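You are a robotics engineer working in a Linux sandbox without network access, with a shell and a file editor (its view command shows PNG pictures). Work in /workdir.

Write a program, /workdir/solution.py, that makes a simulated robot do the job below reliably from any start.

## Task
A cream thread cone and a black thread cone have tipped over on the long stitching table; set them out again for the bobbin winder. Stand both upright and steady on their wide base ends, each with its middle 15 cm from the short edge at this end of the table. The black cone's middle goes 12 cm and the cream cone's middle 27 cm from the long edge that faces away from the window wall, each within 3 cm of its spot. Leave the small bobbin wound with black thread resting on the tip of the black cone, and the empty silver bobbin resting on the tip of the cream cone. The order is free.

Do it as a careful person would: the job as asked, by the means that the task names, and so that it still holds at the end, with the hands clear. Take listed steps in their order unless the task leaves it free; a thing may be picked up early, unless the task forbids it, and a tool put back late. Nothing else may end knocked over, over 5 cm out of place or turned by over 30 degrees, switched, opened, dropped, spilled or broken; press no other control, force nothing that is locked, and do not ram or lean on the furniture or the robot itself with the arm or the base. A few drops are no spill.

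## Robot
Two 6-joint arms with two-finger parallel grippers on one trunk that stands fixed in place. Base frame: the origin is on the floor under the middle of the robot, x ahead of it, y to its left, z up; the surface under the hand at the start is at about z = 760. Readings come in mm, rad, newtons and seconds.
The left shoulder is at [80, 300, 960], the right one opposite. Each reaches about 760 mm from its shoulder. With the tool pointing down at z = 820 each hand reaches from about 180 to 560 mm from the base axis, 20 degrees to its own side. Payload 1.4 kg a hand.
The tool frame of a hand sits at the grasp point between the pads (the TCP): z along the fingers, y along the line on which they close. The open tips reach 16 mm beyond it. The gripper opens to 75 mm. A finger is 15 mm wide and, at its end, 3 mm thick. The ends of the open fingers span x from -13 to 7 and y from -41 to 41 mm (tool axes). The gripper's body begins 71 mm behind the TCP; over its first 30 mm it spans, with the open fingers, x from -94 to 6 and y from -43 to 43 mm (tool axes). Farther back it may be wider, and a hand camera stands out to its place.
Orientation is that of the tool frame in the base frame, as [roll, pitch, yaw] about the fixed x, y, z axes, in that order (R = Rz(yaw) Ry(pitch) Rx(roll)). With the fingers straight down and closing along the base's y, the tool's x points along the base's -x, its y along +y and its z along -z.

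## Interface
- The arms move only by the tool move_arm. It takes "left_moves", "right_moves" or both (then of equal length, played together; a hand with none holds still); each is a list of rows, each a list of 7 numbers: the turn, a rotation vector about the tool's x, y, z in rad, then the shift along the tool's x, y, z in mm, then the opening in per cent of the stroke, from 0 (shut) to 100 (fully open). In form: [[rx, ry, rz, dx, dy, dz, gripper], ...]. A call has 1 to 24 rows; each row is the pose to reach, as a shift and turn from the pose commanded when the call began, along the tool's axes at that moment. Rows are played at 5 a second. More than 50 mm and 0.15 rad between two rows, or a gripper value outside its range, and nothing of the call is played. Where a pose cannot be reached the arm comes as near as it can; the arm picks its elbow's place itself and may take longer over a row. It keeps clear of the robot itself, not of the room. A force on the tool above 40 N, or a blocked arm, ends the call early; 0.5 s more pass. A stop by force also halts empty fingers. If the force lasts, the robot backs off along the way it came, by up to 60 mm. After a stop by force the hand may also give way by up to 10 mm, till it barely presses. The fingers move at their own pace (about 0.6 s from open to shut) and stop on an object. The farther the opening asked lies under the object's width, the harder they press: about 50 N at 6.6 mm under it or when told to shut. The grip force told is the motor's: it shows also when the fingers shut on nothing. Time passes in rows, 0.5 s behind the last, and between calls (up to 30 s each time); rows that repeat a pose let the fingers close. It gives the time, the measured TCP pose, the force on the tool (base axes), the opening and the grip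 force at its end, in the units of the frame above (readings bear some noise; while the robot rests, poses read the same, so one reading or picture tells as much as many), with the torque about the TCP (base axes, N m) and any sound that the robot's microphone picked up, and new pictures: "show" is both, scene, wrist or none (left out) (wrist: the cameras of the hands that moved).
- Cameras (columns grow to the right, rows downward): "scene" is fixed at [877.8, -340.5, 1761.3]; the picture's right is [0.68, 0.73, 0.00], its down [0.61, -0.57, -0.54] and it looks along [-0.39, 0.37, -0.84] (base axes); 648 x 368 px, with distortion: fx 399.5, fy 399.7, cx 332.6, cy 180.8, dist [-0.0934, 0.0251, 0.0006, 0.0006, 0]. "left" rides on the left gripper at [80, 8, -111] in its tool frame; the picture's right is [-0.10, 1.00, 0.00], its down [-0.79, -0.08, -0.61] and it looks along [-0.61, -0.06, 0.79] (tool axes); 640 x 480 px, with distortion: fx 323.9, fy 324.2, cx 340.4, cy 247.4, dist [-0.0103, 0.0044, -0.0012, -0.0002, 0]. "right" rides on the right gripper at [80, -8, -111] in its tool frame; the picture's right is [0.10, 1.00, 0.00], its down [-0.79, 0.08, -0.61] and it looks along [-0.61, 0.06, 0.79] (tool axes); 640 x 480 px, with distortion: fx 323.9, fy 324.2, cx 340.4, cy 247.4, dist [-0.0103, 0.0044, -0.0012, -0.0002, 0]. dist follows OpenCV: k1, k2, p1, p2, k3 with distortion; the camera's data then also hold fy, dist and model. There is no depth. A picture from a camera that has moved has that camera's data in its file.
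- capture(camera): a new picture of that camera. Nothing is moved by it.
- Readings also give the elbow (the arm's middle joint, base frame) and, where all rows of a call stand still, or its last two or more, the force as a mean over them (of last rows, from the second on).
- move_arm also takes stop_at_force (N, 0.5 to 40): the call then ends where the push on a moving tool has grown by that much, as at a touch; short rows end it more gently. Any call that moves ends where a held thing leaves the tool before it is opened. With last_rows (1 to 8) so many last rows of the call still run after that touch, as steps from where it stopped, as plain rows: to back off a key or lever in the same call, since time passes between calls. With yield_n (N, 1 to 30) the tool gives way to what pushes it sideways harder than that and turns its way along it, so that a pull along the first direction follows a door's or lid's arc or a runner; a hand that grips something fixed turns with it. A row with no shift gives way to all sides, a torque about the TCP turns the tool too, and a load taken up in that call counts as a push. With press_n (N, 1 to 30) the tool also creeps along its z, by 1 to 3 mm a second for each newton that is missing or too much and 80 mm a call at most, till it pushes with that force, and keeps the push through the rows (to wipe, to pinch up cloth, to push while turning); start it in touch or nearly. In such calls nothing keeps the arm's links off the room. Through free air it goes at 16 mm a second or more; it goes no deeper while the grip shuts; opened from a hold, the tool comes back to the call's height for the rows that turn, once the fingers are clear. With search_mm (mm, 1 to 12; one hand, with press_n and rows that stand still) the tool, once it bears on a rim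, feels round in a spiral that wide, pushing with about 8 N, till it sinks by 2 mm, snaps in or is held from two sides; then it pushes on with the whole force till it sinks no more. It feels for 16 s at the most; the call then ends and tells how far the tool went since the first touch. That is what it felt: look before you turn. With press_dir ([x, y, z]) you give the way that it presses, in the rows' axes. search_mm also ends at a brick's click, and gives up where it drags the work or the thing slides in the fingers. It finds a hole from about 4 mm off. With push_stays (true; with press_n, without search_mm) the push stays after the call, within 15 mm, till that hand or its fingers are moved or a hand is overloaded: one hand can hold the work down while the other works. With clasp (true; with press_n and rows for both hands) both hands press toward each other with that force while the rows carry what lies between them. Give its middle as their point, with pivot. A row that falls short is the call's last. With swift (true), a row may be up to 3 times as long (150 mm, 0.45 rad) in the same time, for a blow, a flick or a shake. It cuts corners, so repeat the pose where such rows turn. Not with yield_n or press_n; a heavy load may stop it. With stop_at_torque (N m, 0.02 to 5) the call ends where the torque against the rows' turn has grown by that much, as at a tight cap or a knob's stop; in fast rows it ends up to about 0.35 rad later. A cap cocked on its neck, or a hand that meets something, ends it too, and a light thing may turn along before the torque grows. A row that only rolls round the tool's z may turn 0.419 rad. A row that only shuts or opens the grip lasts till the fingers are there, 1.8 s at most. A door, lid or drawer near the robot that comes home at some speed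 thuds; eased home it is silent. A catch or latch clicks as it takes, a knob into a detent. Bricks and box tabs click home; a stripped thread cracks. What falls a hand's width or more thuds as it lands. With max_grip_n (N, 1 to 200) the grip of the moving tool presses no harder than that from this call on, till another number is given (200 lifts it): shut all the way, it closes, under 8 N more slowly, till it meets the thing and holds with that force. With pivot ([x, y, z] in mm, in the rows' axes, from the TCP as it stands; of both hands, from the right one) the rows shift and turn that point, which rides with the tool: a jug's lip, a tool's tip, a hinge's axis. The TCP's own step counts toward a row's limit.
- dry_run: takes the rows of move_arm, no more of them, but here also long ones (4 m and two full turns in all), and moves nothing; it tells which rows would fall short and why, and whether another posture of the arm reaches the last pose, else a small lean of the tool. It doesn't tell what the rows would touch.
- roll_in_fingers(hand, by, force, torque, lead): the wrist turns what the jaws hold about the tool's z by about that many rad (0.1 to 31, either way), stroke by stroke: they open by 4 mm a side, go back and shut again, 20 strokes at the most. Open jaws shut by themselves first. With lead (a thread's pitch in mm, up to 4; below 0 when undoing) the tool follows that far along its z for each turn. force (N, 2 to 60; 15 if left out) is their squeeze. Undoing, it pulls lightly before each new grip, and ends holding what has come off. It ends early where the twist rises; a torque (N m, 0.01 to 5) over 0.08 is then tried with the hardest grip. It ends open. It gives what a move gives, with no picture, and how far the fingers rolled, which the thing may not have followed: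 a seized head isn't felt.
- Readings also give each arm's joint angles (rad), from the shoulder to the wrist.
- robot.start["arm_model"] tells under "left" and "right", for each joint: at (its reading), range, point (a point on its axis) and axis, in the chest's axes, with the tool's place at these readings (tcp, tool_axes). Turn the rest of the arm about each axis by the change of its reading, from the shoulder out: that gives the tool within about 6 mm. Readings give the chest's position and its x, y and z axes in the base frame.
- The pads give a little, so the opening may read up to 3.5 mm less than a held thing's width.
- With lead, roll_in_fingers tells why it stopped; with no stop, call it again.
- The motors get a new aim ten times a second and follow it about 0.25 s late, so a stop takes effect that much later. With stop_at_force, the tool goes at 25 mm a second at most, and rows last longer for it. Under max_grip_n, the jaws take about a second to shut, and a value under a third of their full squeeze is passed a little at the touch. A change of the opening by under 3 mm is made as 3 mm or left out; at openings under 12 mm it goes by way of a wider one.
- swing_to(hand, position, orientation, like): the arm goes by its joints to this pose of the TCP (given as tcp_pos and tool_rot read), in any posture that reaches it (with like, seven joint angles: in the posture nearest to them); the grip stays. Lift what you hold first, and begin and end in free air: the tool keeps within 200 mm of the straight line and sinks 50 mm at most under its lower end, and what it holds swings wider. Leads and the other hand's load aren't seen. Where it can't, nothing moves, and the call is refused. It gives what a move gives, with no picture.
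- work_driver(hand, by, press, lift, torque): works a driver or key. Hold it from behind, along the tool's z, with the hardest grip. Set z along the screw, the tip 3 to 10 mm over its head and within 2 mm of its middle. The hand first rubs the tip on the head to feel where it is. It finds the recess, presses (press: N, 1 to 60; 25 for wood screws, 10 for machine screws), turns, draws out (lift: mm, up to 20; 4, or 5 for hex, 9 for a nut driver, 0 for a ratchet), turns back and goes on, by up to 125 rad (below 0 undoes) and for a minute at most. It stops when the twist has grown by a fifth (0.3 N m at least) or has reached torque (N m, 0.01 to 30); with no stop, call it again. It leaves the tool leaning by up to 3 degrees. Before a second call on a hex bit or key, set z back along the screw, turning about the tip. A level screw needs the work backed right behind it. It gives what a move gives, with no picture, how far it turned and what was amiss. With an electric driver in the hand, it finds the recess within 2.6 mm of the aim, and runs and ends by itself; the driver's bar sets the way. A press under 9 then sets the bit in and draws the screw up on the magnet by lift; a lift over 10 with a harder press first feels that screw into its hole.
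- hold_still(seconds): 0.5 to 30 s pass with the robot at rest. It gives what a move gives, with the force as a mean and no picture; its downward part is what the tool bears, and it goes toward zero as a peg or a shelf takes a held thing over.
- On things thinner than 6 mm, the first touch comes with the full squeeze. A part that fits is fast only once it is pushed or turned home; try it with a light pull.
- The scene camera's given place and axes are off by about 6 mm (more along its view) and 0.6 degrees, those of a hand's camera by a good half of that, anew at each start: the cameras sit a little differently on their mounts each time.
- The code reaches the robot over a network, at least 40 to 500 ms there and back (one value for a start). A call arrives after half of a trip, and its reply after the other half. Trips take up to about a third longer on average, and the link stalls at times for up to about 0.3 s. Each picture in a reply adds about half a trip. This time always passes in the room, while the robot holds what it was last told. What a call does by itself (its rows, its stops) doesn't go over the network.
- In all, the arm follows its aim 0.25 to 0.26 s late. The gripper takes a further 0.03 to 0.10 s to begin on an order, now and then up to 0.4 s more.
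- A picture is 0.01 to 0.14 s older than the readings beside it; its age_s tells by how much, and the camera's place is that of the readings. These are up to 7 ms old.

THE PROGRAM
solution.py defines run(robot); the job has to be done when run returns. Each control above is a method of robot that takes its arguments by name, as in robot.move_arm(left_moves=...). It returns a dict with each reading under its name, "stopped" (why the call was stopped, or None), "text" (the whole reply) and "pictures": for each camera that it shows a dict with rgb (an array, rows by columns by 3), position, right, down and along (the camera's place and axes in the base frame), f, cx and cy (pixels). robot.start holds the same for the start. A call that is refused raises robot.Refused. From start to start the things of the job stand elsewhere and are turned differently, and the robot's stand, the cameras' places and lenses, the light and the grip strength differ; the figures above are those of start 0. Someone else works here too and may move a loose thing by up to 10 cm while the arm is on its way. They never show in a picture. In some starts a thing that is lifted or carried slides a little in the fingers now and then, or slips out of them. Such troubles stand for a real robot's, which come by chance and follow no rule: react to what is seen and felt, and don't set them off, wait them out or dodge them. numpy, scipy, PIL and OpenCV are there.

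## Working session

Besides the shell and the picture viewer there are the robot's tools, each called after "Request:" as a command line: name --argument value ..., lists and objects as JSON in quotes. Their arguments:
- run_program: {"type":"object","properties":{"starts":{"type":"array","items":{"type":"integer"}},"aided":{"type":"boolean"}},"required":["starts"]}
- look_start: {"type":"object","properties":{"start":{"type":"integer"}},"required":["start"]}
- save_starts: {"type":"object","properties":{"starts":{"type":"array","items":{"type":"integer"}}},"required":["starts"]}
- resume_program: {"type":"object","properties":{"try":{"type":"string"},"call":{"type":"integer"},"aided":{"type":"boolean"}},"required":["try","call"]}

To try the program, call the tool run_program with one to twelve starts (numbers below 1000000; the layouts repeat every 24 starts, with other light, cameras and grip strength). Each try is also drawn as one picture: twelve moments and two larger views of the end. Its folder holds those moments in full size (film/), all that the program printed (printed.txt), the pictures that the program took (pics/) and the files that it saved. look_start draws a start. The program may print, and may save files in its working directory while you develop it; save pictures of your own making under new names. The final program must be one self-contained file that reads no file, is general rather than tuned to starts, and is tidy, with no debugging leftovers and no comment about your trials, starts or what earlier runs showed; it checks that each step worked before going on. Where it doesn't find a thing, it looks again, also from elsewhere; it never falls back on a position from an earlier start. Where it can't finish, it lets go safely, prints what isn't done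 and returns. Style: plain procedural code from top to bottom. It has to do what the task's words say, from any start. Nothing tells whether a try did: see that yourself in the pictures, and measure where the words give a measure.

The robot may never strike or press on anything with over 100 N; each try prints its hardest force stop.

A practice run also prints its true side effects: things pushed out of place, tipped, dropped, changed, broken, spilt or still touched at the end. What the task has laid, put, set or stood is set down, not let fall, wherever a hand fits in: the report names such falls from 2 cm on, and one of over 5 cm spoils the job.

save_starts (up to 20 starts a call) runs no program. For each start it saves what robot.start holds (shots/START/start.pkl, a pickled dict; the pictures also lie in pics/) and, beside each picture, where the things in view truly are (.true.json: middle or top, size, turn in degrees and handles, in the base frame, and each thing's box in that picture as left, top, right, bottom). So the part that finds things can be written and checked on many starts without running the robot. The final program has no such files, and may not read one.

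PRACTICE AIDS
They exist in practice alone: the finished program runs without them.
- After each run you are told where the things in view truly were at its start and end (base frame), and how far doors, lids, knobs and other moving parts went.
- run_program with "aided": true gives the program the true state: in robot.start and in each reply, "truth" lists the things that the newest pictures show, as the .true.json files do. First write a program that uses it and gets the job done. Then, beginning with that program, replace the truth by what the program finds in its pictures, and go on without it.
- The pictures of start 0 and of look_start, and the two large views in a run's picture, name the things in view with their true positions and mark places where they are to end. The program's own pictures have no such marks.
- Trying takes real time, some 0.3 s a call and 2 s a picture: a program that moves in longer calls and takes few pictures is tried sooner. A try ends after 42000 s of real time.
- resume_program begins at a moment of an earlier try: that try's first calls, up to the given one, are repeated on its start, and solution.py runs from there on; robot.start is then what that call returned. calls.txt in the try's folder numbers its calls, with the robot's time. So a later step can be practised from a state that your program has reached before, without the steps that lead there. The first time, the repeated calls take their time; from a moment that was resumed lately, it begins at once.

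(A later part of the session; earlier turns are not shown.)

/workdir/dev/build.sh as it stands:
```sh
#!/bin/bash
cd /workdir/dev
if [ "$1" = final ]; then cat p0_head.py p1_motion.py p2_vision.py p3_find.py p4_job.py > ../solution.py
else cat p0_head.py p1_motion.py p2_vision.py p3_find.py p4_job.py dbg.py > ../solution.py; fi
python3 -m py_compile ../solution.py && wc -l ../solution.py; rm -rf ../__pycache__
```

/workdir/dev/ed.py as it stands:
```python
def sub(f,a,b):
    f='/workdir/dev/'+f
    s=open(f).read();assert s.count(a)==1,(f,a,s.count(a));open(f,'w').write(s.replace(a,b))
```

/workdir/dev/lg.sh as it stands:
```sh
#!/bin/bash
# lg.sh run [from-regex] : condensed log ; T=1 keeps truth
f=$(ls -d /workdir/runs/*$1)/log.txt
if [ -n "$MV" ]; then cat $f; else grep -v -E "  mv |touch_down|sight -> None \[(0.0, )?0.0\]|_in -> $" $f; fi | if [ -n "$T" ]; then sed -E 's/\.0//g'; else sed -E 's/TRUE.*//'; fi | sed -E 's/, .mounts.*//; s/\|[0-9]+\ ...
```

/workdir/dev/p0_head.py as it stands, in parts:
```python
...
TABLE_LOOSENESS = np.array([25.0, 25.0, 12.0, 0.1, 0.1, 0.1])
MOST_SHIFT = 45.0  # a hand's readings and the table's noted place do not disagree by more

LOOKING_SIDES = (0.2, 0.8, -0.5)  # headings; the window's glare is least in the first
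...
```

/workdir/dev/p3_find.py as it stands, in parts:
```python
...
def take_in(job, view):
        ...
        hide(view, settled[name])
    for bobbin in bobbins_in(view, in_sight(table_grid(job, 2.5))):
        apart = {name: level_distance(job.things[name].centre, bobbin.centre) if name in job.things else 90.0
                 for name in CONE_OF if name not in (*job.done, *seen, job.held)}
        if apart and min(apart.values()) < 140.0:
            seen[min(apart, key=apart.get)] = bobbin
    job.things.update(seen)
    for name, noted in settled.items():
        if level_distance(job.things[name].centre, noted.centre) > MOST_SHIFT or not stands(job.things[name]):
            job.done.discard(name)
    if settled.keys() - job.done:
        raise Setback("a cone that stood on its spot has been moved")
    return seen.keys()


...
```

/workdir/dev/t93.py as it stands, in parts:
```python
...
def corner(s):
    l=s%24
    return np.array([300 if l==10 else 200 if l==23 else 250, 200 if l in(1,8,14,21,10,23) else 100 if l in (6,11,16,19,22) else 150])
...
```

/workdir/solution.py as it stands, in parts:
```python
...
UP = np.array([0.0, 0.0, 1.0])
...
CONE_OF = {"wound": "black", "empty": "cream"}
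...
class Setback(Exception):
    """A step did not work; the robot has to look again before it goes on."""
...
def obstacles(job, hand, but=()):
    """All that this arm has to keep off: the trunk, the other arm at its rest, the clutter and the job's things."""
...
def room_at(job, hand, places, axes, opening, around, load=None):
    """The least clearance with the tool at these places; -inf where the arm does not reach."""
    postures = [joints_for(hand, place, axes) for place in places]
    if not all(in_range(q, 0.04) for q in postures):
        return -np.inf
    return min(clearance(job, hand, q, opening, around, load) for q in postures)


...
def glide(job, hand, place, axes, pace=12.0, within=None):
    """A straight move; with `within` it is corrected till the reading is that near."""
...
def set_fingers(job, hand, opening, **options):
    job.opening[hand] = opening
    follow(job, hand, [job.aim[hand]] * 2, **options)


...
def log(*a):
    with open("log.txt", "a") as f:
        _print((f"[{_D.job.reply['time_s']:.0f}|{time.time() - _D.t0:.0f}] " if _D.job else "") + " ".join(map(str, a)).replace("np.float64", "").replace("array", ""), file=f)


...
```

```bash
cd /workdir/dev; T=1 W=230 ./lg.sh 038_start461 2>/dev/null | grep -v -E "LOOK|take_in|cones_in|bobbins_in -> $|sight ->" | head -120
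```

```text
[965] table_in -> (([265. , 164.9, 760. ]), (017280436481127707))
[984] attend_to === black
[984] check_spot === black 17
[993] set_right -> (False, ([  97.8,   -6.4, 1111.1]))
[996] set_right -> (np.True_, ([  98.3,  -28.8, 1117.5]))
[996] shift_spots -> (np.False_, 'shift', ([0., 0., 0.]), {'black': ([-5.8, -4.4])})
[996] attend_to === cream
[996] check_spot === cream 17
[999] set_right -> (np.True_, ([ 101.1, -101.7, 1127.3]))
[999] shift_spots -> (np.True_, 'shift', ([-20.7, -33.9,  -0. ]), {'cream': ([-2.1, -1.9])})
[999] attend_to === wound
[999] hunt === wound
[1023] bobbins_in -> (0.58 [ 434.7 -149.5  762.3] ax [  4   2 100])
[1023] plan_grasp -> None
[1023] cone_in_way -> cream
[1023] pick_up === cream ['aside']
[1023] plan_grasp -> cream ['aside'] right cost -0.83 [ 401.7 -133.4  833.1] head 12 lean 15 op 75 room 41
[1032] plan_grasp -> cream ['aside'] right cost -0.94 [ 396.3 -133.   840.7] head 12 lean 15 op 75 room 41
[1043] reach_round -> (00 [ 0.6 -0.1 18.7] ax [-29   2 -96])
[1049] check_load -> ('(00 [-0.8  0.1 17.5] ax [-29   2 -96])', [(0.62)])
[1049] put_aside === right
[1053] check_load -> ('(00 [-1.1 -0.4 17.9] ax [-30   2 -95])', [(0.65)])
[1053] carry -> aside [ 554.7 -219.9  840.2] head -4 lean 15
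[1057] let_go === right
[1062] attend_to === cream
[1062] pick_up === wound ['aside']
[1062] plan_grasp -> wound ['aside'] right cost -2.28 [ 433.8 -150.7  773.2] head 44 lean 13 op 48 room 41
[1066] bobbins_in -> (0.87 [ 436.6 -144.8  765.8] ax [ -1  -3 100])
[1066] plan_grasp -> wound ['aside'] right cost -2.42 [ 435.1 -146.4  776.6] head 44 lean 17 op 48 room 41
[1090] reach_round -> (00 [-0.3 -0.9 12.7] ax [-35  -2 -94])
[1094] name_by_feel -> ('wound', 24.7, 'empty')
[1096] check_load -> ('(00 [-0.9  1.3 13.8] ax [-35  -2 -94])', [(0.73)])
[1096] put_aside === right
[1102] check_load -> ('(00 [-0.9  0.2 15.3] ax [-32  -1 -95])', [(0.72)])
[1102] carry -> aside [509.9 -86.2 779.7] head -4 lean 18
[1106] let_go === right
[1111] pick_up === cream ['spot']
[1111] plan_grasp -> cream ['spot'] right cost -0.86 [ 543.5 -226.4  832.5] head 12 lean 15 op 75 room 41
[1115] bobbins_in -> (0.84 [506.1 -89.  769.2] ax [  5   2 100])
[1115] plan_grasp -> cream ['spot'] right cost -0.96 [ 541.5 -223.2  840.7] head 12 lean 15 op 75 room 41
[1132] reach_round -> (00 [ 3.2 -1.3 18.4] ax [-33   0 -95])
[1138] check_load -> ('(00 [ 1.1 -0.4 19.5] ax [-31   0 -95])', [(0.7)])
[1138] shift_spots -> (False, 'shift', ([-20.7, -33.9,  -0. ]), False)
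[1142] check_load -> ('(00 [ 1.  -0.4 18.9] ax [-31   0 -95])', [(0.67)])
[1142] carry -> spot [ 389.4 -138.1  841.3] head -4 lean 18
[1146] shift_spots -> (np.True_, 'shift', ([ -4.3, -33.3,  -0. ]), {'cream': ([-21.6,  -1.9])})
[1151] check_load -> ('(00 [ 0.9 -0.7 19.2] ax [-34   1 -94])', [(0.65)])
[1151] carry -> spot [ 405.9 -137.6  840.9] head -4 lean 18
[1156] shift_spots -> (np.True_, 'shift', ([ -4.3, -33.1,  -0. ]), {'cream': ([-6.6, -1.7])})
[1156] let_go === right
[1161] check_cone === cream right
[1161] check_spot === cream 17
[1165] set_right -> (np.True_, ([ 101.8, -105.3, 1128.9]))
[1165] shift_spots -> (np.True_, 'shift', ([-16.5, -21.8,   0. ]), {'cream': ([ -2.2, -13.1])})
[1165] attend_to === empty
[1165] cone_in_way -> None
[1165] pick_up === empty ['tip', 'aside']
[1165] plan_grasp -> empty ['tip', 'aside'] right cost -25 [505.2 -85.4 782.6] head -12 lean 12 op 48 room 27
[1171] bobbins_in -> (0.81 [498.9 -93.3 771.9] ax [ -3   2 100])
[1171] plan_grasp -> empty ['tip', 'aside'] right cost -2.20 [496.7 -92.7 782.8] head -12 lean 17 op 48 room 22
[1194] reach_round -> (00 [-3.1  0.  12.9] ax [-25   2 -97])
[1198] name_by_feel -> ('empty', 25.1, 'empty')
[1200] check_load -> ('(00 [-6.3 -0.1 16.6] ax [-27   3 -96])', [(0.76)])
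[1205] check_load -> ('(00 [-4.8  0.  15.6] ax [-27   1 -96])', [(0.71)])
[1205] carry -> tip [ 388.  -133.9  910.8] head -4 lean 16
[1205] check_load -> ('(00 [-4.6 -0.  15.5] ax [-27   1 -96])', [(0.71)])
[1205] place_over_tip -> (None, ([  3.8,  -5.4, -36. ]))
[1208] check_load -> ('(00 [-4.6 -0.1 15.8] ax [-28   1 -96])', [(0.72)])
[1208] place_over_tip -> (None, ([  4.4,  -0.2, -12. ]))
[1217] check_load -> ('(00 [-3.7  0.1 13.5] ax [-33   2 -94])', [(0.72)])
[1217] place_over_tip -> ((897), ([12. ,  1.6, -0.8]))
[1223] check_load -> ('(00 [-4.4 -0.2 14.3] ax [-34   3 -94])', [(0.71)])
[1223] place_over_tip -> ((897), ([-0.6, -1. , -0.6]))
[1223] let_go === right
[1229] check_bobbin === empty right
[1229] bobbin_on_tip -> (0.75 [ 402.8 -137.9  887. ] ax [  4   3 100]) off [ 5.9  0.8 -3.9]
[1229] attend_to === wound
[1229] hunt === wound
[1525] PRINT Setback: the wound bobbin is nowhere to be seen.
[1525] recover === 
[1525] review === 
[1525] check_cone === black
[1538] check_bobbin === empty
[1542] bobbin_on_tip -> (0.70 [ 400.7 -142.3  887. ] ax [  5   3 100]) off [ 5.2  1.4 -3.8]
[1542] check_spot === black 24
[1547] set_right -> (False, ([  97.6,   -1.6, 1109.4]))
[1550] set_right -> (np.True_, ([  99. ,  -32.5, 1122.9]))
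[1550] shift_spots -> (np.True_, 'shift', ([-18.3, -34.7,   0. ]), {'black': ([-5.4, -6.1])})
[1550] check_spot === cream 24
[1553] set_right -> (np.True_, ([ 100.7,  -99.2, 1127.6]))
[1553] shift_spots -> (np.True_, 'shift', ([-20.4, -29.5,  -0. ]), {'cream': ([ -2. , -10.7])})
[1553] review === 
[1553] check_cone === black
[1558] check_bobbin === empty
[1562] bobbin_on_tip -> (0.70 [ 400.3 -143.   887.5] ax [  5   2 100]) off [ 5.4  2.1 -3.9]
[1562] check_spot === black 24
[1567] set_right -> (False, ([  96.9,   -7.6, 1111.9]))
[1569] set_right -> (np.True_, ([  98.7,  -27.1, 1117.6]))
[1569] shift_spots -> (np.True_, 'shift', ([-16.4, -38.1,   0. ]), {'black': ([-5.9, -3.8])})
[1569] check_spot === cream 24
[1572] set_right -> (np.True_, ([ 100.5, -100.6, 1126.6]))
[1572] shift_spots -> (np.True_, 'shift', ([-20.4, -30.2,   0. ]), {'cream': ([ -2.3, -11. ])})
[1577] PRINT Not done: the wound bobbin is not in its place.
[1577] END {'cream', 'empty', 'black'} {'black': 1, 'cream': 1, 'wound': 8, 'empty': 1}
```

View /workdir/runs/038_start461/film.png

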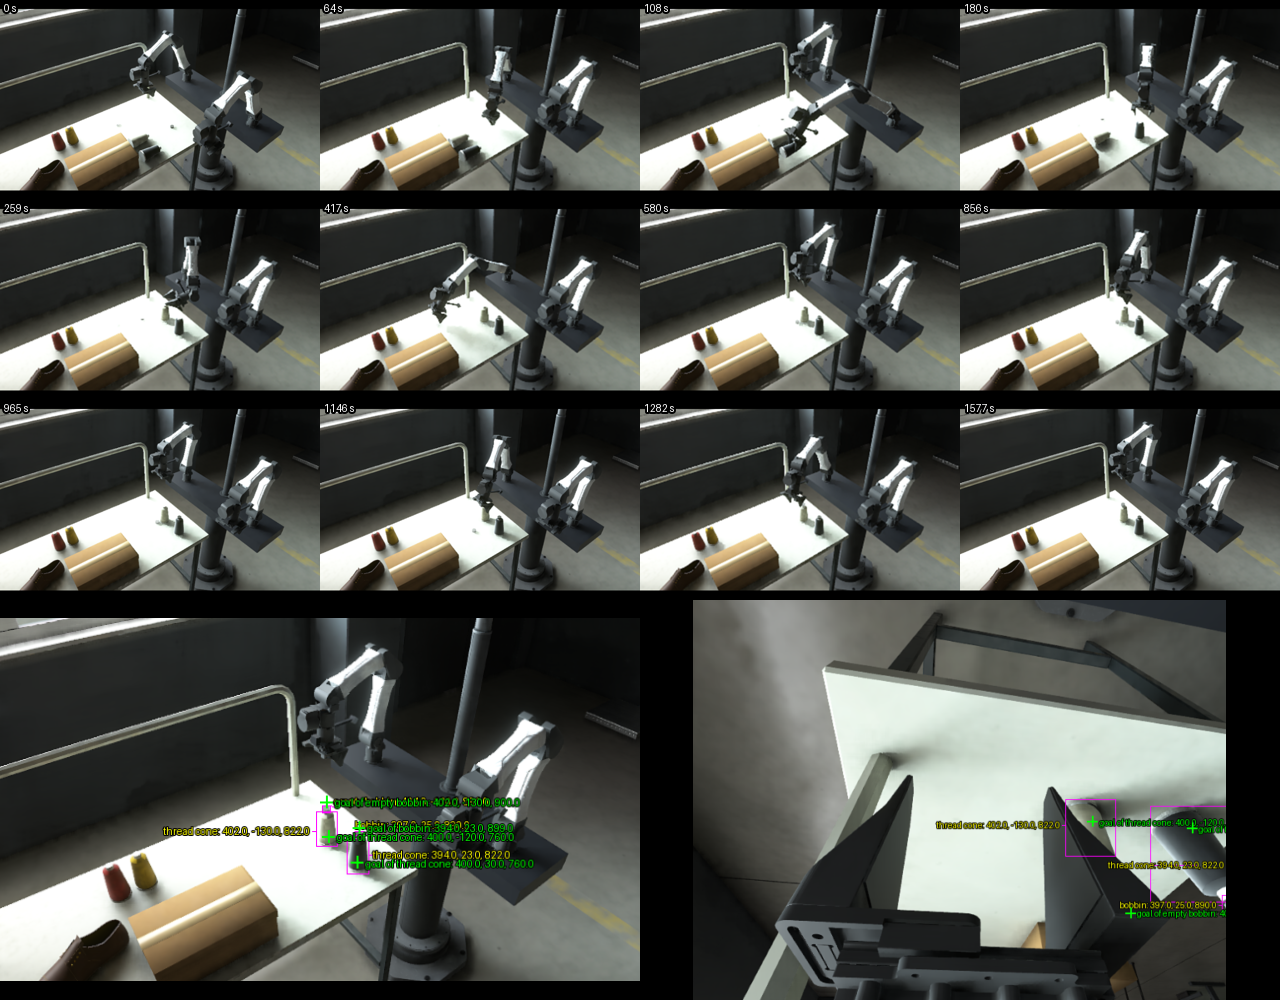

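```bash
cd /workdir/dev && python3 - <<'E'
from ed import sub
sub('p0_head.py','''MOST_SHIFT = 45.0  # a hand's readings and the table's noted place do not disagree by more
''','''MOST_SHIFT = 60.0  # a hand's readings and the table's noted place do not disagree by more
MOST_SCATTER = 45.0  # nor do two sightings of a thing that has not been moved
''')
sub('p3_find.py','''noted.centre) > MOST_SHIFT or''','''noted.centre) > MOST_SCATTER or''')
E
./build.sh
```

```text
1849 ../solution.py
```

Request:
run_program --starts '[457,461]' --aided true

```text
start 457: the program ran to its end; ended at 470 s after 275 calls; force stops 0; side effects: none; picture: runs/039_start457/film.png
truly, at the start (base frame, mm): thread cone middle [633.0, 0.0, 787.0], turned -90.0 degrees; thread cone middle [634.0, 115.0, 787.0], turned -90.0 degrees; empty bobbin middle [658.0, -236.0, 766.0], turned -26.0 degrees; bobbin middle [583.0, 73.0, 765.0], turned 96.0 degrees
truly, at the end (base frame, mm): thread cone middle [395.0, -82.0, 822.0], turned -1.0 degrees; third stitching row table top top [2450.0, -100.0, 760.0], turned -180.0 degrees; thread cone middle [411.0, 75.0, 822.0], turned -18.0 degrees; empty bobbin middle [396.0, -81.0, 891.0], turned -17.0 degrees; bobbin middle [412.0, 72.0, 890.0], turned 117.0 degrees
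Setback: the right arm stopped: stopped in row 14 (right hand): the held thing left the tool; the commanded pose is now the measured one.

start 461: the program ran to its end; ended at 519 s after 359 calls; force stops 0; side effects: none; picture: runs/039_start461/film.png
truly, at the start (base frame, mm): thread cone middle [633.0, -50.0, 787.0], turned -90.0 degrees; thread cone middle [629.0, 69.0, 787.0], turned -91.0 degrees; empty bobbin middle [672.0, -270.0, 766.0], turned -121.0 degrees; bobbin middle [398.0, -40.0, 765.0], turned -146.0 degrees
truly, at the end (base frame, mm): thread cone middle [398.0, -122.0, 822.0], turned -172.0 degrees; thread cone middle [394.0, 16.0, 822.0], turned -14.0 degrees; empty bobbin middle [400.0, -122.0, 891.0], turned -71.0 degrees; bobbin middle [395.0, 18.0, 890.0], turned -164.0 degrees
Setback: the empty bobbin is not where it was.
Setback: the cream cone stands 20 mm off its spot.
Setback: the fingers missed the empty bobbin.
```

```bash
cd /workdir/dev; T=1 W=250 ./lg.sh 039_start461 2>/dev/null | grep -v -E "take_in|cones_in|bobbins_in -> $" | awk '/attend_to === (empty|wound)/{f=1} f' | head -130
```

```text
[264] attend_to === wound
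[264] cone_in_way -> None
[264] pick_up === wound ['tip', 'aside']
[264] plan_grasp -> wound ['tip', 'aside'] right cost -2.28 [ 503.8 -237.6  758.2] head 12 lean 13 op 48 room 41
[269]   LOOK 43 right look_closely [7] TRUE thread [398, -122, 822] 0; thread [394, 16, 822] 0; empty  [672, -270, 766] 0; bobbin [515, -216, 765] 0
[269] sight -> None [(01)]
[269] sight -> (0.46 [ 396.9 -127.2  826. ] ax [  7   1 100]) moved [4.8 6.  3.2]
[269] bobbins_in -> (0.72 [ 508.3 -222.3  751.6] ax [  2   1 100])
[269] plan_grasp -> wound ['tip', 'aside'] right cost -2.45 [ 506.7 -222.6  762.5] head 12 lean 14 op 48 room 41
[278]   LOOK 44 right hover_over [3] TRUE thread [398, -122, 822] 0; thread [394, 16, 822] 0; empty  [672, -270, 766] 0; bobbin [515, -216, 765] 0
[278] sight -> None [(04)]
[278] sight -> None [(04), (04)]
[278] sight -> (0.74 [ 518.4 -216.1  753.2] ax [  0   2 100]) moved [10.1  6.1  1.6]
[281]   LOOK 45 right reach_round [1] TRUE thread [398, -122, 822] 0; thread [394, 16, 822] 0; empty  [672, -270, 766] 0; bobbin [515, -216, 765] 0
[281] sight -> (0.73 [ 519.3 -215.9  755.6] ax [  5   2 100]) moved [0.9 0.3 2.5]
[284]   LOOK 46 right reach_round [1] TRUE thread [398, -122, 822] 0; thread [394, 16, 822] 0; empty  [672, -270, 766] 0; bobbin [515, -216, 765] 0
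[284] sight -> (0.68 [ 519.7 -215.6  756.3] ax [  6   1 100]) moved [0.5 0.3 0.7]
[292]   LOOK 47 right reach_round [1] TRUE thread [398, -122, 822] 0; thread [394, 16, 822] 0; empty  [672, -270, 766] 0; bobbin [515, -216, 765] 0
[292] sight -> (0.67 [ 519.5 -216.4  756.5] ax [  7   1 100]) moved [ 5.3  1.  -5.2]
[292] reach_round -> (00 [ 0.9 -1.2 11.7] ax [-31   0 -95])
[296] name_by_feel -> ('wound', 22.8, 'wound')
[297]   LOOK 48 right check_load [4] TRUE thread [398, -122, 822] 0; thread [394, 16, 822] 0; empty  [672, -270, 766] 0; bobbin [513, -215, 791] 0
[297] check_load -> ('(00 [-0.9  0.4 14.1] ax [-28   1 -96])', [(0.72)])
[303]   LOOK 49 right check_load [1] TRUE thread [398, -122, 822] 0; thread [394, 16, 822] 0; empty  [672, -270, 766] 0; bobbin [392, 19, 919] 2
[303] check_load -> ('(00 [ 1.2  0.3 12.4] ax [-29   3 -96])', [(0.66)])
[303] carry -> tip [393.5   7.5 894.7] head 4 lean 14
[303]   LOOK 50 right check_load [1] TRUE thread [398, -122, 822] 0; thread [394, 16, 822] 0; empty  [672, -270, 766] 0; bobbin [392, 19, 919] 2
[303] check_load -> ('(00 [ 1.6  0.3 11.8] ax [-29   3 -96])', [(0.66)])
[303] sight -> (0.60 [394.7   2.5 821. ] ax [  1   3 100]) moved [-1.2 -8.4  8. ]
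[303] place_over_tip -> (None, ([  0.8,  -3.8, -28.4]))
[305]   LOOK 51 right check_load [5] TRUE thread [398, -122, 822] 0; thread [394, 16, 822] 0; empty  [672, -270, 766] 0; bobbin [391, 16, 901] 2
[305] check_load -> ('(00 [ 1.6  0.3 11.5] ax [-29   1 -96])', [(0.61)])
[305] sight -> (0.59 [393.7   0.8 824.1] ax [  3   4 100]) moved [-1.  -1.7  3.1]
[305] place_over_tip -> (None, ([ 1.2, -0.8, -7.8]))
[310]   LOOK 52 right check_load [1] TRUE thread [398, -122, 822] 0; thread [394, 16, 822] 0; empty  [672, -270, 766] 0; bobbin [391, 14, 891] 2
[310] check_load -> ('(00 [-0.8 -0.  14.4] ax [-22   2 -97])', [(0.65)])
[310] sight -> (0.60 [394.7   2.  824.4] ax [  0   3 100]) moved [0.9 1.2 0.3]
[310] place_over_tip -> ((900), ([ 5.2,  1.9, -1.1]))
[314]   LOOK 53 right check_load [2] TRUE thread [398, -122, 822] 0; thread [394, 16, 822] 0; empty  [672, -270, 766] 0; bobbin [395, 18, 891] 2
[314] check_load -> ('(00 [-1.  -0.  14.2] ax [-22   1 -97])', [(0.58)])
[314] sight -> (0.57 [394.5   2.3 824.8] ax [  0   3 100]) moved [-0.2  0.3  0.4]
[314] place_over_tip -> ((900), ([ 1.2, -0.8, -1. ]))
[314] let_go === right
[319] check_bobbin === wound right
[319]   LOOK 54 right check_bobbin [2] TRUE thread [398, -122, 822] 0; thread [394, 16, 822] 0; empty  [672, -270, 766] 0; bobbin [395, 18, 890] 0
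[319] sight -> (0.52 [392.2   1.1 825.3] ax [  1   4 100]) moved [-2.3 -1.2  0.5]
[319] bobbin_on_tip -> (0.63 [394.3   4.9 891.5] ax [  1   4 100]) off [ 1.7  1.2 -2. ]
[319] attend_to === empty
[319] cone_in_way -> None
[319] pick_up === empty ['tip', 'aside']
[319] plan_grasp -> empty ['tip', 'aside'] right cost -1.52 [ 632.1 -295.   770. ] head -28 lean 31 op 48 room 15
[326]   LOOK 55 right look_closely [5] TRUE thread [398, -122, 822] 0; thread [394, 16, 822] 0; empty  [672, -270, 766] 0; bobbin [395, 18, 890] 0; thread [960, -290, 822] 0
[326] bobbins_in -> (0.75 [ 654.9 -279.1  762.1] ax [  1   1 100])
[326] plan_grasp -> empty ['tip', 'aside'] right cost -1.71 [ 650.4 -278.1  772.1] head -12 lean 30 op 48 room 16
[335]   LOOK 56 right hover_over [1] TRUE thread [398, -122, 822] 0; thread [394, 16, 822] 0; empty  [672, -270, 766] 0; bobbin [395, 18, 890] 0; thread [960, -290, 822] 0; thread [1040, -290, 822] 0
[335] sight -> (0.69 [ 664.9 -272.4  762.5] ax [  6  -1 100]) moved [10.1  6.7  0.4]
[338]   LOOK 57 right reach_round [11] TRUE thread [398, -122, 822] 0; thread [394, 16, 822] 0; empty  [672, -270, 766] 0; bobbin [395, 18, 890] 0; thread [960, -290, 822] 0; thread [1040, -290, 822] 0
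[338] sight -> (0.64 [ 668.9 -268.6  762.4] ax [  7  -1 100]) moved [ 3.9  3.8 -0.1]
[341]   LOOK 58 right reach_round [14] TRUE thread [398, -122, 822] 0; thread [394, 16, 822] 0; empty  [672, -270, 766] 0; bobbin [395, 18, 890] 0; thread [960, -290, 822] 0; thread [1040, -290, 822] 0
[341] sight -> (0.49 [ 679.1 -268.3  765.1] ax [  2   0 100]) moved [10.2  0.3  2.7]
[349]   LOOK 59 right reach_round [5] TRUE thread [398, -122, 822] 0; thread [394, 16, 822] 0; empty  [672, -270, 766] 0; bobbin [395, 18, 890] 0; thread [960, -290, 822] 0; thread [1040, -290, 822] 0
[349] sight -> (0.51 [ 669.9 -270.1  761.2] ax [  4   0 100]) moved [  5.6  -3.6 -10.2]
[349] reach_round -> (00 [-1.6 -2.8 14.1] ax [-53   0 -85])
[354] PRINT Setback: the fingers missed the empty bobbin.
[354] recover === 
[358] review === 
[358] check_bobbin === wound
[363]   LOOK 60 right check_bobbin [1] TRUE thread [398, -122, 822] 0; thread [394, 16, 822] 0; empty  [681, -270, 766] 0; bobbin [395, 18, 890] 0
[363] sight -> (0.50 [391.5  -1.8 823. ] ax [  0   3 100]) moved [-0.7 -2.8 -2.3]
[363] bobbin_on_tip -> (0.60 [392.7   1.5 889.9] ax [  1   4 100]) off [ 0.9  1.3 -1.3]
[363] check_cone === cream
[367]   LOOK 61 right check_cone [3] TRUE thread [398, -122, 822] 0; thread [394, 16, 822] 0; empty  [681, -270, 766] 0; bobbin [395, 18, 890] 0
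[367] sight -> (0.55 [ 390.5 -136.9  822.8] ax [  1   2 100]) moved [-6.4 -9.7 -3.2]
[367] check_spot === black 24
[372]   LOOK 62 right overviews [2] TRUE thread [398, -122, 822] 0; thread [394, 16, 822] 0; empty  [681, -270, 766] 0; bobbin [395, 18, 890] 0
[372] set_right -> (False, ([ 101.9,   -0.6, 1111.7]))
[374]   LOOK 63 right overviews [1] TRUE thread [398, -122, 822] 0; thread [394, 16, 822] 0; empty  [681, -270, 766] 0; bobbin [395, 18, 890] 0
[374] set_right -> (np.True_, ([  99.8,  -28.1, 1120. ]))
[374] sight -> (0.52 [407.7  32.5 821.9] ax [  1  -2 100]) moved [16.2 34.2 -0.6]
[374] shift_spots -> (np.True_, 'shift', ([-16.2, -34.2,   0. ]), {'black': ([ -7.2, -12.6])})
[374] check_spot === cream 24
[378]   LOOK 64 right overviews [22] TRUE thread [398, -122, 822] 0; thread [394, 16, 822] 0; empty  [681, -270, 766] 0; bobbin [395, 18, 890] 0
[378] set_right -> (np.True_, ([ 101.5,  -95.8, 1126.9]))
[378] sight -> (0.57 [ 408.8 -106.4  822.9] ax [  0   1 100]) moved [18.2 30.5  0.4]
[378] shift_spots -> (np.True_, 'shift', ([-18.2, -30.5,  -0. ]), {'cream': ([-6.3, -1.5])})
[378] attend_to === empty
[378] hunt === empty
[384]   LOOK 65 right hunt [1] TRUE thread [398, -122, 822] 0; thread [394, 16, 822] 0; empty  [681, -270, 766] 0; bobbin [395, 18, 890] 0; thread [960, -290, 822] 0
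[384] bobbins_in -> (0.80 [ 662.3 -277.1  761.4] ax [  2   2 100])
[384] cone_in_way -> None
[384] pick_up === empty ['tip', 'aside']
[384] plan_grasp -> empty ['tip', 'aside'] right cost -0.88 [ 657.8 -276.6  771.5] head -4 lean 29 op 48 room 14
[390]   LOOK 66 right look_closely [3] TRUE thread [398, -122, 822] 0; thread [394, 16, 822] 0; empty  [681, -270, 766] 0; bobbin [395, 18, 890] 0; thread [960, -290, 822] 0
[390] bobbins_in -> (0.79 [ 663.1 -277.3  760.8] ax [  2   2 100])
[390] plan_grasp -> empty ['tip', 'aside'] right cost -0.77 [ 658.7 -276.8  770.9] head -4 lean 29 op 48 room 14
[399]   LOOK 67 right hover_over [4] TRUE thread [398, -122, 822] 0; thread [394, 16, 822] 0; empty  [681, -270, 766] 0; bobbin [395, 18, 890] 0; thread [960, -290, 822] 0; thread [1040, -290, 822] 0
[399] sight -> (0.69 [ 675.6 -272.8  762. ] ax [  6   0 100]) moved [12.5  4.5  1.2]
[399] plan_grasp -> empty ['tip', 'aside'] right cost -1.59 [ 670.3 -271.6  771.6] head -12 lean 34 op 48 room 25
[402]   LOOK 68 right hover_over [5] TRUE thread [398, -122, 822] 0; thread [394, 16, 822] 0; empty  [681, -270, 766] 0; bobbin [395, 18, 890] 0; thread [960, -290, 822] 0; thread [1040, -290, 822] 0
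[402] sight -> (0.60 [ 675.1 -268.6  761.6] ax [  6  -1 100]) moved [-0.5  4.3 -0.4]
[404]   LOOK 69 right reach_round [5] TRUE thread [398, -122, 822] 0; thread [394, 16, 822] 0; empty  [681, -270, 766] 0; bobbin [395, 18, 890] 0; thread [960, -290, 822] 0; thread [1040, -290, 822] 0
[404] sight -> (0.59 [ 676.1 -268.2  760.3] ax [  6  -1 100]) moved [ 1.   0.3 -1.3]
[408]   LOOK 70 right reach_round [9] TRUE thread [398, -122, 822] 0; thread [394, 16, 822] 0; empty  [681, -270, 766] 0; bobbin [395, 18, 890] 0; thread [960, -290, 822] 0; thread [1040, -290, 822] 0
[408] sight -> (0.60 [ 686.2 -269.2  756.4] ax [  6  -1 100]) moved [10.1 -1.  -4. ]
[415]   LOOK 71 right reach_round [2] TRUE thread [398, -122, 822] 0; thread [394, 16, 822] 0; empty  [681, -270, 766] 0; bobbin [395, 18, 890] 0; thread [960, -290, 822] 0; thread [1040, -290, 822] 0
[415] sight -> (0.58 [ 687.8 -270.6  756.4] ax [  5  -1 100]) moved [ 1.6 -1.4  0. ]
[415] reach_round -> (00 [ 2.7 -1.7 12.8] ax [-62  -1 -78])
[420] name_by_feel -> ('empty', 24.3, 'empty')
[421]   LOOK 72 right check_load [1] TRUE thread [398, -122, 822] 0; thread [394, 16, 822] 0; empty  [677, -268, 788] 0; bobbin [395, 18, 890] 0; thread [960, -290, 822] 0; thread [1040, -290, 822] 0
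[421] check_load -> ('(00 [ 1.8  0.7 12.9] ax [-63  -1 -78])', [(0.6)])
[421] carry -> None
[421] put_aside === right
[427]   LOOK 73 right check_load [1] TRUE thread [398, -122, 822] 0; thread [394, 16, 822] 0; empty  [558, -221, 813] 2; bobbin [395, 18, 890] 0; thread [960, -290, 822] 0
[427] check_load -> ('(00 [ 1.5  0.3 13.8] ax [-63   1 -78])', [(0.66)])
[427] carry -> aside [ 554.2 -220.9  778.4] head 4 lean 35
[433] let_go === right
[438] attend_to === empty
[438] cone_in_way -> None
[438] pick_up === empty ['tip', 'aside']
[438] plan_grasp -> empty ['tip', 'aside'] right cost -2.37 [ 564.6 -219.7  765.7] head -28 lean 15 op 48 room 35
[442]   LOOK 74 right look_closely [5] TRUE thread [398, -122, 822] 0; thread [394, 16, 822] 0; empty  [563, -220, 766] 0; bobbin [395, 18, 890] 0
[442] bobbins_in -> (0.80 [ 547.3 -224.2  772.3] ax [  0   1 100])
[442] plan_grasp -> empty ['tip', 'aside'] right cost -2.36 [ 545.6 -223.4  783.2] head -20 lean 15 op 48 room 25
[451]   LOOK 75 right hover_over [2] TRUE thread [398, -122, 822] 0; thread [394, 16, 822] 0; empty  [563, -220, 766] 0; bobbin [395, 18, 890] 0; thread [960, -290, 822] 0
[451] sight -> (0.82 [ 554.4 -224.2  767.3] ax [ -1   2 100]) moved [ 7.1 -0.  -5. ]
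[454]   LOOK 76 right reach_round [2] TRUE thread [398, -122, 822] 0; thread [394, 16, 822] 0; empty  [563, -220, 766] 0; bobbin [395, 18, 890] 0; thread [960, -290, 822] 0
[454] sight -> (0.73 [ 558.  -222.8  765.9] ax [ -1   3 100]) moved [ 3.6  1.4 -1.4]
[458]   LOOK 77 right reach_round [3] TRUE thread [398, -122, 822] 0; thread [394, 16, 822] 0; empty  [563, -220, 766] 0; bobbin [395, 18, 890] 0; thread [960, -290, 822] 0
[458] sight -> (0.60 [ 559.  -221.7  764.8] ax [  1   4 100]) moved [ 1.   1.1 -1.1]
[464]   LOOK 78 right reach_round [5] TRUE thread [398, -122, 822] 0; thread [394, 16, 822] 0; empty  [563, -220, 766] 0; bobbin [395, 18, 890] 0; thread [960, -290, 822] 0
```

```bash
cd /workdir/runs/037_start457; cat calls.txt | awk '{printf "%s:%s:%s ", $1,$2,substr($4,1,3)}' | fold -w 200; ls film
```

```text
1:3.3:mov 2:6.8:mov 3:7.2:cap 4:11.8:mov 5:12.2:cap 6:12.7:cap 7:21.1:mov 8:21.5:cap 9:22.0:cap 10:30.4:mov 11:30.8:cap 12:31.3:cap 13:41.4:mov 14:46.5:mov 15:46.9:cap 16:47.4:cap 17:55.5:mov 18:55.9:
cap 19:56.4:cap 20:60.3:mov 21:60.7:cap 22:61.2:cap 23:63.7:mov 24:64.0:cap 25:64.6:cap 26:66.1:mov 27:68.0:mov 28:70.5:mov 29:70.8:cap 30:71.4:cap 31:75.7:mov 32:79.5:mov 33:80.0:cap 34:80.5:cap 35:8
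4.1:mov 36:85.2:mov 37:85.5:cap 38:86.9:mov 39:88.4:mov 40:91.3:mov 41:91.6:cap 42:92.2:cap 43:97.4:mov 44:101.7:mov 45:102.0:cap 46:102.6:cap 47:108.2:mov 48:108.6:cap 49:109.1:cap 50:116.5:mov 51:11
6.8:cap 52:117.4:cap 53:120.2:mov 54:120.6:cap 55:121.2:cap 56:123.7:mov 57:124.1:cap 58:124.6:cap 59:126.2:mov 60:128.4:mov 61:130.9:mov 62:131.3:cap 63:131.9:cap 64:136.3:mov 65:137.3:swi 66:140.1:m
ov 67:145.0:mov 68:149.6:mov 69:149.9:cap 70:150.4:cap 71:155.4:mov 72:160.1:mov 73:160.6:cap 74:161.2:cap 75:166.2:mov 76:166.6:cap 77:167.1:cap 78:176.0:mov 79:176.4:cap 80:176.9:cap 81:184.5:mov 82
:184.9:cap 83:185.5:cap 84:188.5:mov 85:188.9:cap 86:189.4:cap 87:191.9:mov 88:192.3:cap 89:192.8:cap 90:194.3:mov 91:196.6:mov 92:199.0:mov 93:199.4:cap 94:199.9:cap 95:205.9:mov 96:211.3:mov 97:211.
8:cap 98:212.3:cap 99:215.6:mov 100:216.8:mov 101:217.1:cap 102:220.5:mov 103:225.5:mov 104:230.3:mov 105:235.0:mov 106:235.4:cap 107:235.9:cap 108:239.4:mov 109:240.5:mov 110:240.8:cap 111:242.8:mov 
112:244.2:mov 113:247.1:mov 114:247.5:cap 115:248.1:cap 116:252.6:mov 117:256.6:mov 118:257.0:cap 119:257.6:cap 120:264.2:mov 121:264.5:cap 122:265.0:cap 123:272.7:mov 124:273.1:cap 125:273.6:cap 126:
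276.0:mov 127:276.4:cap 128:276.9:cap 129:279.6:mov 130:280.8:mov 131:285.1:mov 132:290.6:mov 133:295.2:mov 134:295.5:cap 135:296.0:cap 136:301.0:mov 137:305.1:mov 138:305.5:cap 139:306.0:cap 140:310.
3:mov 141:310.8:cap 142:311.3:cap 143:315.1:mov 144:315.4:cap 145:316.0:cap 146:321.3:mov 147:326.2:mov 148:326.6:cap 149:327.1:cap 150:336.7:mov 151:337.0:cap 152:337.5:cap 153:339.2:mov 154:339.6:ca
p 155:340.1:cap 156:343.1:mov 157:344.1:mov 158:344.4:cap 159:345.0:cap 160:346.4:mov 161:349.6:mov 162:351.9:mov 163:352.2:cap 164:352.8:cap 165:359.1:mov 166:359.4:cap 167:359.9:cap 168:360.8:cap 16
9:361.3:cap 170:362.8:hol 171:363.2:cap 172:364.8:hol 173:365.1:cap 174:368.0:mov 175:369.1:mov 176:370.3:mov 177:371.5:mov 178:372.6:mov 179:373.0:cap 180:373.6:cap 181:375.2:mov 182:377.3:mov 183:37
8.3:mov 184:380.4:mov 185:381.6:mov 186:382.6:mov 187:383.0:cap 188:383.6:cap 189:385.2:mov 190:386.7:mov 191:388.0:mov 192:390.1:mov 193:390.4:cap 194:390.9:cap 195:396.8:mov 196:401.4:mov 197:401.8:
cap 198:402.4:cap 199:410.6:mov 200:411.1:cap 201:411.5:cap 202:414.0:mov 203:414.4:cap 204:415.0:cap 205:417.6:mov 206:418.9:mov 207:420.0:mov 208:420.5:cap 209:421.1:cap 210:423.8:mov 211:426.3:mov 
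212:427.4:mov 213:427.7:cap 214:428.2:cap 215:429.9:mov 216:433.9:mov 217:436.1:mov 218:436.5:cap 219:437.0:cap 220:441.4:mov 221:445.1:mov 222:445.4:cap 223:446.0:cap 224:446.9:cap 225:447.5:cap 226:
450.5:mov 227:450.8:cap 228:451.4:cap 229:453.2:mov 230:454.4:mov 231:455.7:mov 232:458.0:mov 233:459.2:mov 234:460.3:mov 235:461.9:mov 236:462.3:cap 237:462.9:cap 238:464.8:mov 239:466.1:mov 240:467.
2:mov 241:468.3:mov 242:469.5:mov 243:470.6:mov 244:470.9:cap 245:471.4:cap 246:473.1:mov 247:474.6:mov 248:475.8:mov 249:477.9:mov 250:478.2:cap 251:478.8:cap 252:483.2:mov 253:483.5:cap 254:484.1:ca
p 255:488.3:mov 256:488.6:cap 257:489.2:cap 258:494.2:mov 259:494.6:cap 260:495.1:cap 261:498.8:mov 262:499.2:cap 263:499.7:cap 264:504.4:mov 00_0s.png
01_21s.png
02_56s.png
03_80s.png
04_97s.png
05_131s.png
06_160s.png
07_211s.png
08_257s.png
09_326s.png
10_411s.png
11_505s.png
```

```bash
cd /workdir/runs; grep -l -i "leant\|touches something" */log.txt */printed.txt 2>/dev/null; grep -h -i "leant" */log.txt | cut -c1-400 | head -5; cd 037_start457/pics; ls | grep png | tr '\n' ' ' | sed 's/.png//g; s/right/r/g; s/left/l/g; s/scene/S/g' | fold -w 200; cd /workdir/dev;  ./lg.sh 039_start457 2>/dev/null | grep -E "table_in|plan_grasp|PRINT|carry|shift_spots"
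```

```text
020_start145/log.txt
021_start145/log.txt
025_start216/log.txt
026_start237/log.txt
030_start407/log.txt
021_start145/printed.txt
025_start216/printed.txt
026_start237/printed.txt
030_start407/printed.txt
037_start457/printed.txt
[270|520]       mv right 8 at [ 687.2 -270.9  827.7] defl [-1.2  3.8  9.7] F [-9.9, -0.8, 1.4] q2 0.92 op 48.1 0.1 ('EXTRA', {'the right forearm leant on something, up to 7 N': ''})
[273|526]       mv right 1 at [ 697.8 -265.2  823.1] defl [ 4.  13.1 29.4] F [-14.3, -0.2, 3.4] q2 0.89 op 48.1 0.1 ('EXTRA', {'the right forearm leant on something, up to 20 N': ''})
[274|528]       mv right 1 at [ 698.9 -264.2  821.4] defl [ 7.  17.6 33.4] F [-15.1, 0.9, 4.8] q2 0.88 op 48.1 0.0 ('EXTRA', {'the right forearm leant on something, up to 17 N': ''})
[275|529]       mv right 1 at [ 696.3 -263.8  814.1] defl [ 8.6 18.3 32.1] F [-17.1, 1.0, 4.6] q2 0.89 op 48.1 0.0 ('EXTRA', {'the right forearm leant on something, up to 20 N': ''})
[276|530]       mv right 1 at [ 694.8 -263.1  812. ] defl [ 6.5 18.7 28.2] F [-9.0, 0.9, 3.9] q2 0.89 op 48.1 0.1 ('EXTRA', {'the right forearm leant on something, up to 16 N': ''})
000_l 000_r 000_S 004_S 006_r 007_r 011_r 012_r 015_r 016_r 021_l 022_l 025_l 026_l 028_l 030_l 032_l 033_l 038_l 039_l 044_l 045_l 049_S 054_l 055_l 059_r 060_r 063_r 064_r 067_r 068_r 070_r 071_r 07
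4_r 075_r 080_r 081_r 089_l 090_l 094_r 095_r 097_r 098_r 101_r 102_r 104_r 105_r 108_r 109_r 111_r 112_r 117_r 118_r 122_r 123_r 126_S 132_r 133_r 136_S 140_r 141_r 145_r 146_r 148_r 149_r 152_r 153_
r 155_r 156_r 163_l 164_l 167_r 168_r 171_r 172_r 174_r 175_r 179_l 180_l 182_l 183_l 185_l 186_l 190_l 191_l 195_l 196_l 198_l 199_l 200_l 201_l 204_l 206_l 212_l 213_l 221_l 222_l 227_l 228_l 231_r 
232_r 235_r 236_r 238_r 239_r 243_r 244_r 248_r 249_r 254_r 255_r 258_r 259_r 260_r 261_r 263_r 264_r 273_r 274_r 281_r 282_r 287_r 288_r 291_r 292_r 294_r 295_r 297_r 298_r 300_r 301_r [7] table_in -> (([261.1, 191.9, 760. ]), (0.3560881651807865))
[29] plan_grasp -> black ['spot'] left cost -3.26 [617.1 111.7 779.3] head 1 lean 45 op 75.0 room 18
[44] plan_grasp -> black ['spot'] left cost -3.59 [626.8 108.3 798.1] head 2 lean 45 op 75.0 room 27
[66] shift_spots -> (False, 'shift', ([0., 0., 0.]), False)
[75] carry -> spot [414.6  77.5 836.2] head 59 lean 52
[81] shift_spots -> (False, 'shift', ([0., 0., 0.]), False)
[98] shift_spots -> (np.True_, 'shift', ([-11.2,   5.1,   0. ]), {'black': ([ 9.9, -5.7])})
[98] plan_grasp -> cream ['spot'] right cost -3.48 [627.4  -5.  802.4] head 2 lean 45 op 75.0 room 36
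[104] plan_grasp -> cream ['spot'] right cost -3.64 [615.1  -5.5 792.7] head 2 lean 45 op 75.0 room 31
[127] shift_spots -> (False, 'shift', ([-11.2,   5.1,   0. ]), False)
[137] PRINT Setback: the right arm stopped: stopped in row 14 (right hand): the held thing left the tool; the commanded pose is now the measured one.
[154] carry -> aside [ 516.5 -199.2  857.7] head 114 lean 50
[188] shift_spots -> (np.True_, 'shift', ([-14.3,  -3.5,   0. ]), {'black': ([12.5, -6.8])})
[188] plan_grasp -> cream ['spot', 'aside'] right cost -0.52 [ 510.2 -192.4  850.4] head 44 lean 15 op 75.0 room 41
[195] plan_grasp -> cream ['spot', 'aside'] right cost -0.94 [ 507.5 -199.3  843.6] head 44 lean 15 op 75.0 room 41
[218] shift_spots -> (False, 'shift', ([-14.3,  -3.5,   0. ]), False)
[223] carry -> spot [398.6 -81.1 841.4] head 4 lean 15
[228] shift_spots -> (False, 'shift', ([-14.3,  -3.5,   0. ]), False)
[240] shift_spots -> (np.True_, 'shift', ([-14.2,   2.5,   0. ]), {'cream': ([ -5.8, -10.2])})
[240] plan_grasp -> wound ['tip', 'aside'] left cost -1.68 [584.5  74.9 769. ] head -20 lean 30 op 48.0 room 36
[251] plan_grasp -> wound ['tip', 'aside'] left cost -1.88 [589.1  63.9 776.4] head -20 lean 32 op 48.0 room 31
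[299] carry -> tip [400.3  58.4 901. ] head 4 lean 32
[355] plan_grasp -> empty ['tip', 'aside'] right cost -0.80 [ 649.6 -234.4  782.5] head -12 lean 29 op 48.0 room 11
[366] plan_grasp -> empty ['tip', 'aside'] right cost -1.34 [ 645.1 -236.6  782.5] head -12 lean 29 op 48.0 room 10
[408] carry -> tip [386.9 -83.5 900.7] head -4 lean 30
[460] shift_spots -> (np.True_, 'shift', ([-15.7,   2.4,   0. ]), {'black': ([13.8, -2.9])})
[464] shift_spots -> (np.True_, 'shift', ([-14.4,   0.9,   0. ]), {'cream': ([ -5.7, -10.1])})
```

```bash
cd /workdir/dev && cat > hook2.py <<'E'


_place_over_tip = place_over_tip
_H = SimpleNamespace(seen=set(), rng=None)


def place_over_tip(job, hand, height=None):
    if job.held not in _H.seen:
        _H.seen.add(job.held)
        _H.rng = _H.rng or np.random.default_rng(int(abs(job.corner[0]) * 1000))
        place, axes = job.aim[hand]
        for _ in range(30):
            cone = job.things[_H.rng.choice([CONE_OF[job.held], "black"])]
            a, r = _H.rng.uniform(0, 2 * np.pi), _H.rng.uniform(46, 70)
            goal = cone.centre + [r * np.cos(a), r * np.sin(a), 0]
            goal[2] = place[2] + 12
            if room_at(job, hand, [goal], axes, 48.0, obstacles(job, hand)) > 3:
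                break
        log("HOOK drop", job.held, "at", goal - cone.centre)
        glide(job, hand, place + 12 * UP, axes)
        glide(job, hand, goal, axes)
        set_fingers(job, hand, 40.0)
        set_fingers(job, hand, 0.0)
        raise Setback("HOOK slip")
    return _place_over_tip(job, hand, height)
E
./build.sh && cat hook2.py >> ../solution.py && python3 -m py_compile ../solution.py; rm -rf ../__pycache__
```

```text
1849 ../solution.py
```

Request:
run_program --starts '[418,419,416,415,417,408]' --aided true

```text
start 418: the program ran to its end; ended at 2996 s after 1331 calls; force stops 0; side effects: bobbin tipped; empty bobbin tipped; bobbin was dropped, not set down; picture: runs/040_start418/film.png
truly, at the start (base frame, mm): thread cone middle [683.0, 0.0, 787.0], turned -90.0 degrees; thread cone middle [684.0, 115.0, 787.0], turned -90.0 degrees; empty bobbin middle [623.0, -82.0, 766.0], turned -25.0 degrees; bobbin middle [514.0, 167.0, 765.0], turned 100.0 degrees
truly, at the end (base frame, mm): thread cone middle [435.0, -76.0, 822.0], turned -99.0 degrees; thread cone middle [450.0, 74.0, 822.0], turned -7.0 degrees; empty bobbin middle [438.0, -76.0, 891.0], turned 75.0 degrees; bobbin middle [370.0, 108.0, 772.0], turned 47.0 degrees
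Setback: HOOK slip.
Setback: HOOK slip.
Setback: the wound bobbin is not where it was.
Setback: the wound bobbin is not where it was.
Setback: the wound bobbin is not where it was.
Setback: the wound bobbin is not where it was.
Setback: the wound bobbin is not where it was.
Setback: there is no room to take the wound bobbin.
Not done: the wound bobbin is not in its place.

start 419: the program ran to its end; ended at 598 s after 322 calls; force stops 0; side effects: bobbin was dropped, not set down; empty bobbin was dropped, not set down; picture: runs/040_start419/film.png
truly, at the start (base frame, mm): thread cone middle [633.0, -100.0, 787.0], turned -90.0 degrees; thread cone middle [634.0, 15.0, 787.0], turned -90.0 degrees; empty bobbin middle [478.0, -255.0, 766.0], turned 98.0 degrees; bobbin middle [273.0, 70.0, 765.0], turned -109.0 degrees; thread cone middle [742.0, -340.0, 822.0], turned 29.0 degrees
truly, at the end (base frame, mm): thread cone middle [402.0, -171.0, 822.0], turned -141.0 degrees; thread cone middle [403.0, -22.0, 822.0], turned -18.0 degrees; empty bobbin middle [406.0, -170.0, 891.0], turned 58.0 degrees; bobbin middle [405.0, -23.0, 890.0], turned 162.0 degrees
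Setback: the wound bobbin is not where it was.
Setback: HOOK slip.
Setback: HOOK slip.

start 416: the program ran to its end; ended at 720 s after 480 calls; force stops 0; side effects: empty bobbin was dropped, not set down; bobbin was dropped, not set down; picture: runs/040_start416/film.png
truly, at the start (base frame, mm): thread cone middle [633.0, 0.0, 787.0], turned -90.0 degrees; thread cone middle [634.0, 115.0, 787.0], turned -90.0 degrees; empty bobbin middle [406.0, -239.0, 766.0], turned 70.0 degrees; bobbin middle [319.0, -9.0, 765.0], turned 68.0 degrees; thread cone middle [670.0, -240.0, 822.0], turned 29.0 degrees; thread cone middle [750.0, -240.0, 822.0], turned 12.0 degrees
truly, at the end (base frame, mm): thread cone middle [391.0, -75.0, 822.0], turned -124.0 degrees; thread cone middle [403.0, 81.0, 822.0], turned -15.0 degrees; empty bobbin middle [391.0, -74.0, 891.0], turned 150.0 degrees; bobbin middle [403.0, 80.0, 890.0], turned 58.0 degrees; thread cone middle [670.0, -240.0, 822.0], turned 29.0 degrees
Setback: the wound bobbin is not where it was.
Setback: the cream cone stands 20 mm off its spot.
Setback: HOOK slip.
Setback: HOOK slip.

start 415: the program ran to its end; ended at 776 s after 384 calls; force stops 0; side effects: empty bobbin tipped; bobbin was dropped, not set down; empty bobbin was dropped, not set down; picture: runs/040_start415/film.png
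truly, at the start (base frame, mm): thread cone middle [633.0, -50.0, 787.0], turned -90.0 degrees; thread cone middle [634.0, 65.0, 787.0], turned -90.0 degrees; empty bobbin middle [477.0, -228.0, 766.0], turned 137.0 degrees; bobbin middle [423.0, 106.0, 765.0], turned -146.0 degrees; thread cone middle [703.0, -290.0, 822.0], turned 29.0 degrees; thread cone middle [783.0, -290.0, 822.0], turned 12.0 degrees
truly, at the end (base frame, mm): thread cone middle [394.0, -119.0, 822.0], turned -134.0 degrees; thread cone middle [393.0, 24.0, 822.0], turned -61.0 degrees; empty bobbin middle [396.0, -119.0, 891.0], turned -49.0 degrees; bobbin middle [392.0, 26.0, 890.0], turned 71.0 degrees
Setback: HOOK slip.
Setback: the black cone stands 54 mm off its spot.
Setback: HOOK slip.
Setback: there is no room to take the wound bobbin.

start 417: the program ran to its end; ended at 491 s after 348 calls; force stops 0; side effects: bobbin was dropped, not set down; empty bobbin was dropped, not set down; picture: runs/040_start417/film.png
truly, at the start (base frame, mm): thread cone middle [621.0, -9.0, 786.0], turned 124.0 degrees; thread cone middle [634.0, 67.0, 786.0], turned -90.0 degrees; empty bobbin middle [682.0, -76.0, 766.0], turned -52.0 degrees; bobbin middle [531.0, -12.0, 765.0], turned -51.0 degrees
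truly, at the end (base frame, mm): thread cone middle [397.0, -129.0, 822.0], turned -71.0 degrees; thread cone middle [406.0, 16.0, 822.0], turned -19.0 degrees; empty bobbin middle [402.0, -129.0, 891.0], turned -104.0 degrees; bobbin middle [409.0, 18.0, 890.0], turned -73.0 degrees
Setback: HOOK slip.
Setback: HOOK slip.

start 408: the program ran to its end; ended at 1057 s after 627 calls; force stops 0; side effects: bobbin tipped; bobbin was dropped, not set down; empty bobbin was dropped, not set down; picture: runs/040_start408/film.png
truly, at the start (base frame, mm): thread cone middle [633.0, -50.0, 787.0], turned -90.0 degrees; thread cone middle [634.0, 65.0, 787.0], turned -90.0 degrees; empty bobbin middle [517.0, -350.0, 766.0], turned -13.0 degrees; bobbin middle [395.0, -58.0, 765.0], turned 120.0 degrees
truly, at the end (base frame, mm): thread cone middle [391.0, -126.0, 822.0], turned -159.0 degrees; thread cone middle [400.0, 30.0, 822.0], turned -9.0 degrees; empty bobbin middle [391.0, -125.0, 891.0], turned 44.0 degrees; bobbin middle [398.0, 29.0, 890.0], turned 143.0 degrees
Setback: HOOK slip.
Setback: the empty bobbin is not where it was.
Setback: the empty bobbin is not where it was.
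Setback: the empty bobbin is not where it was.
Setback: HOOK slip.
```

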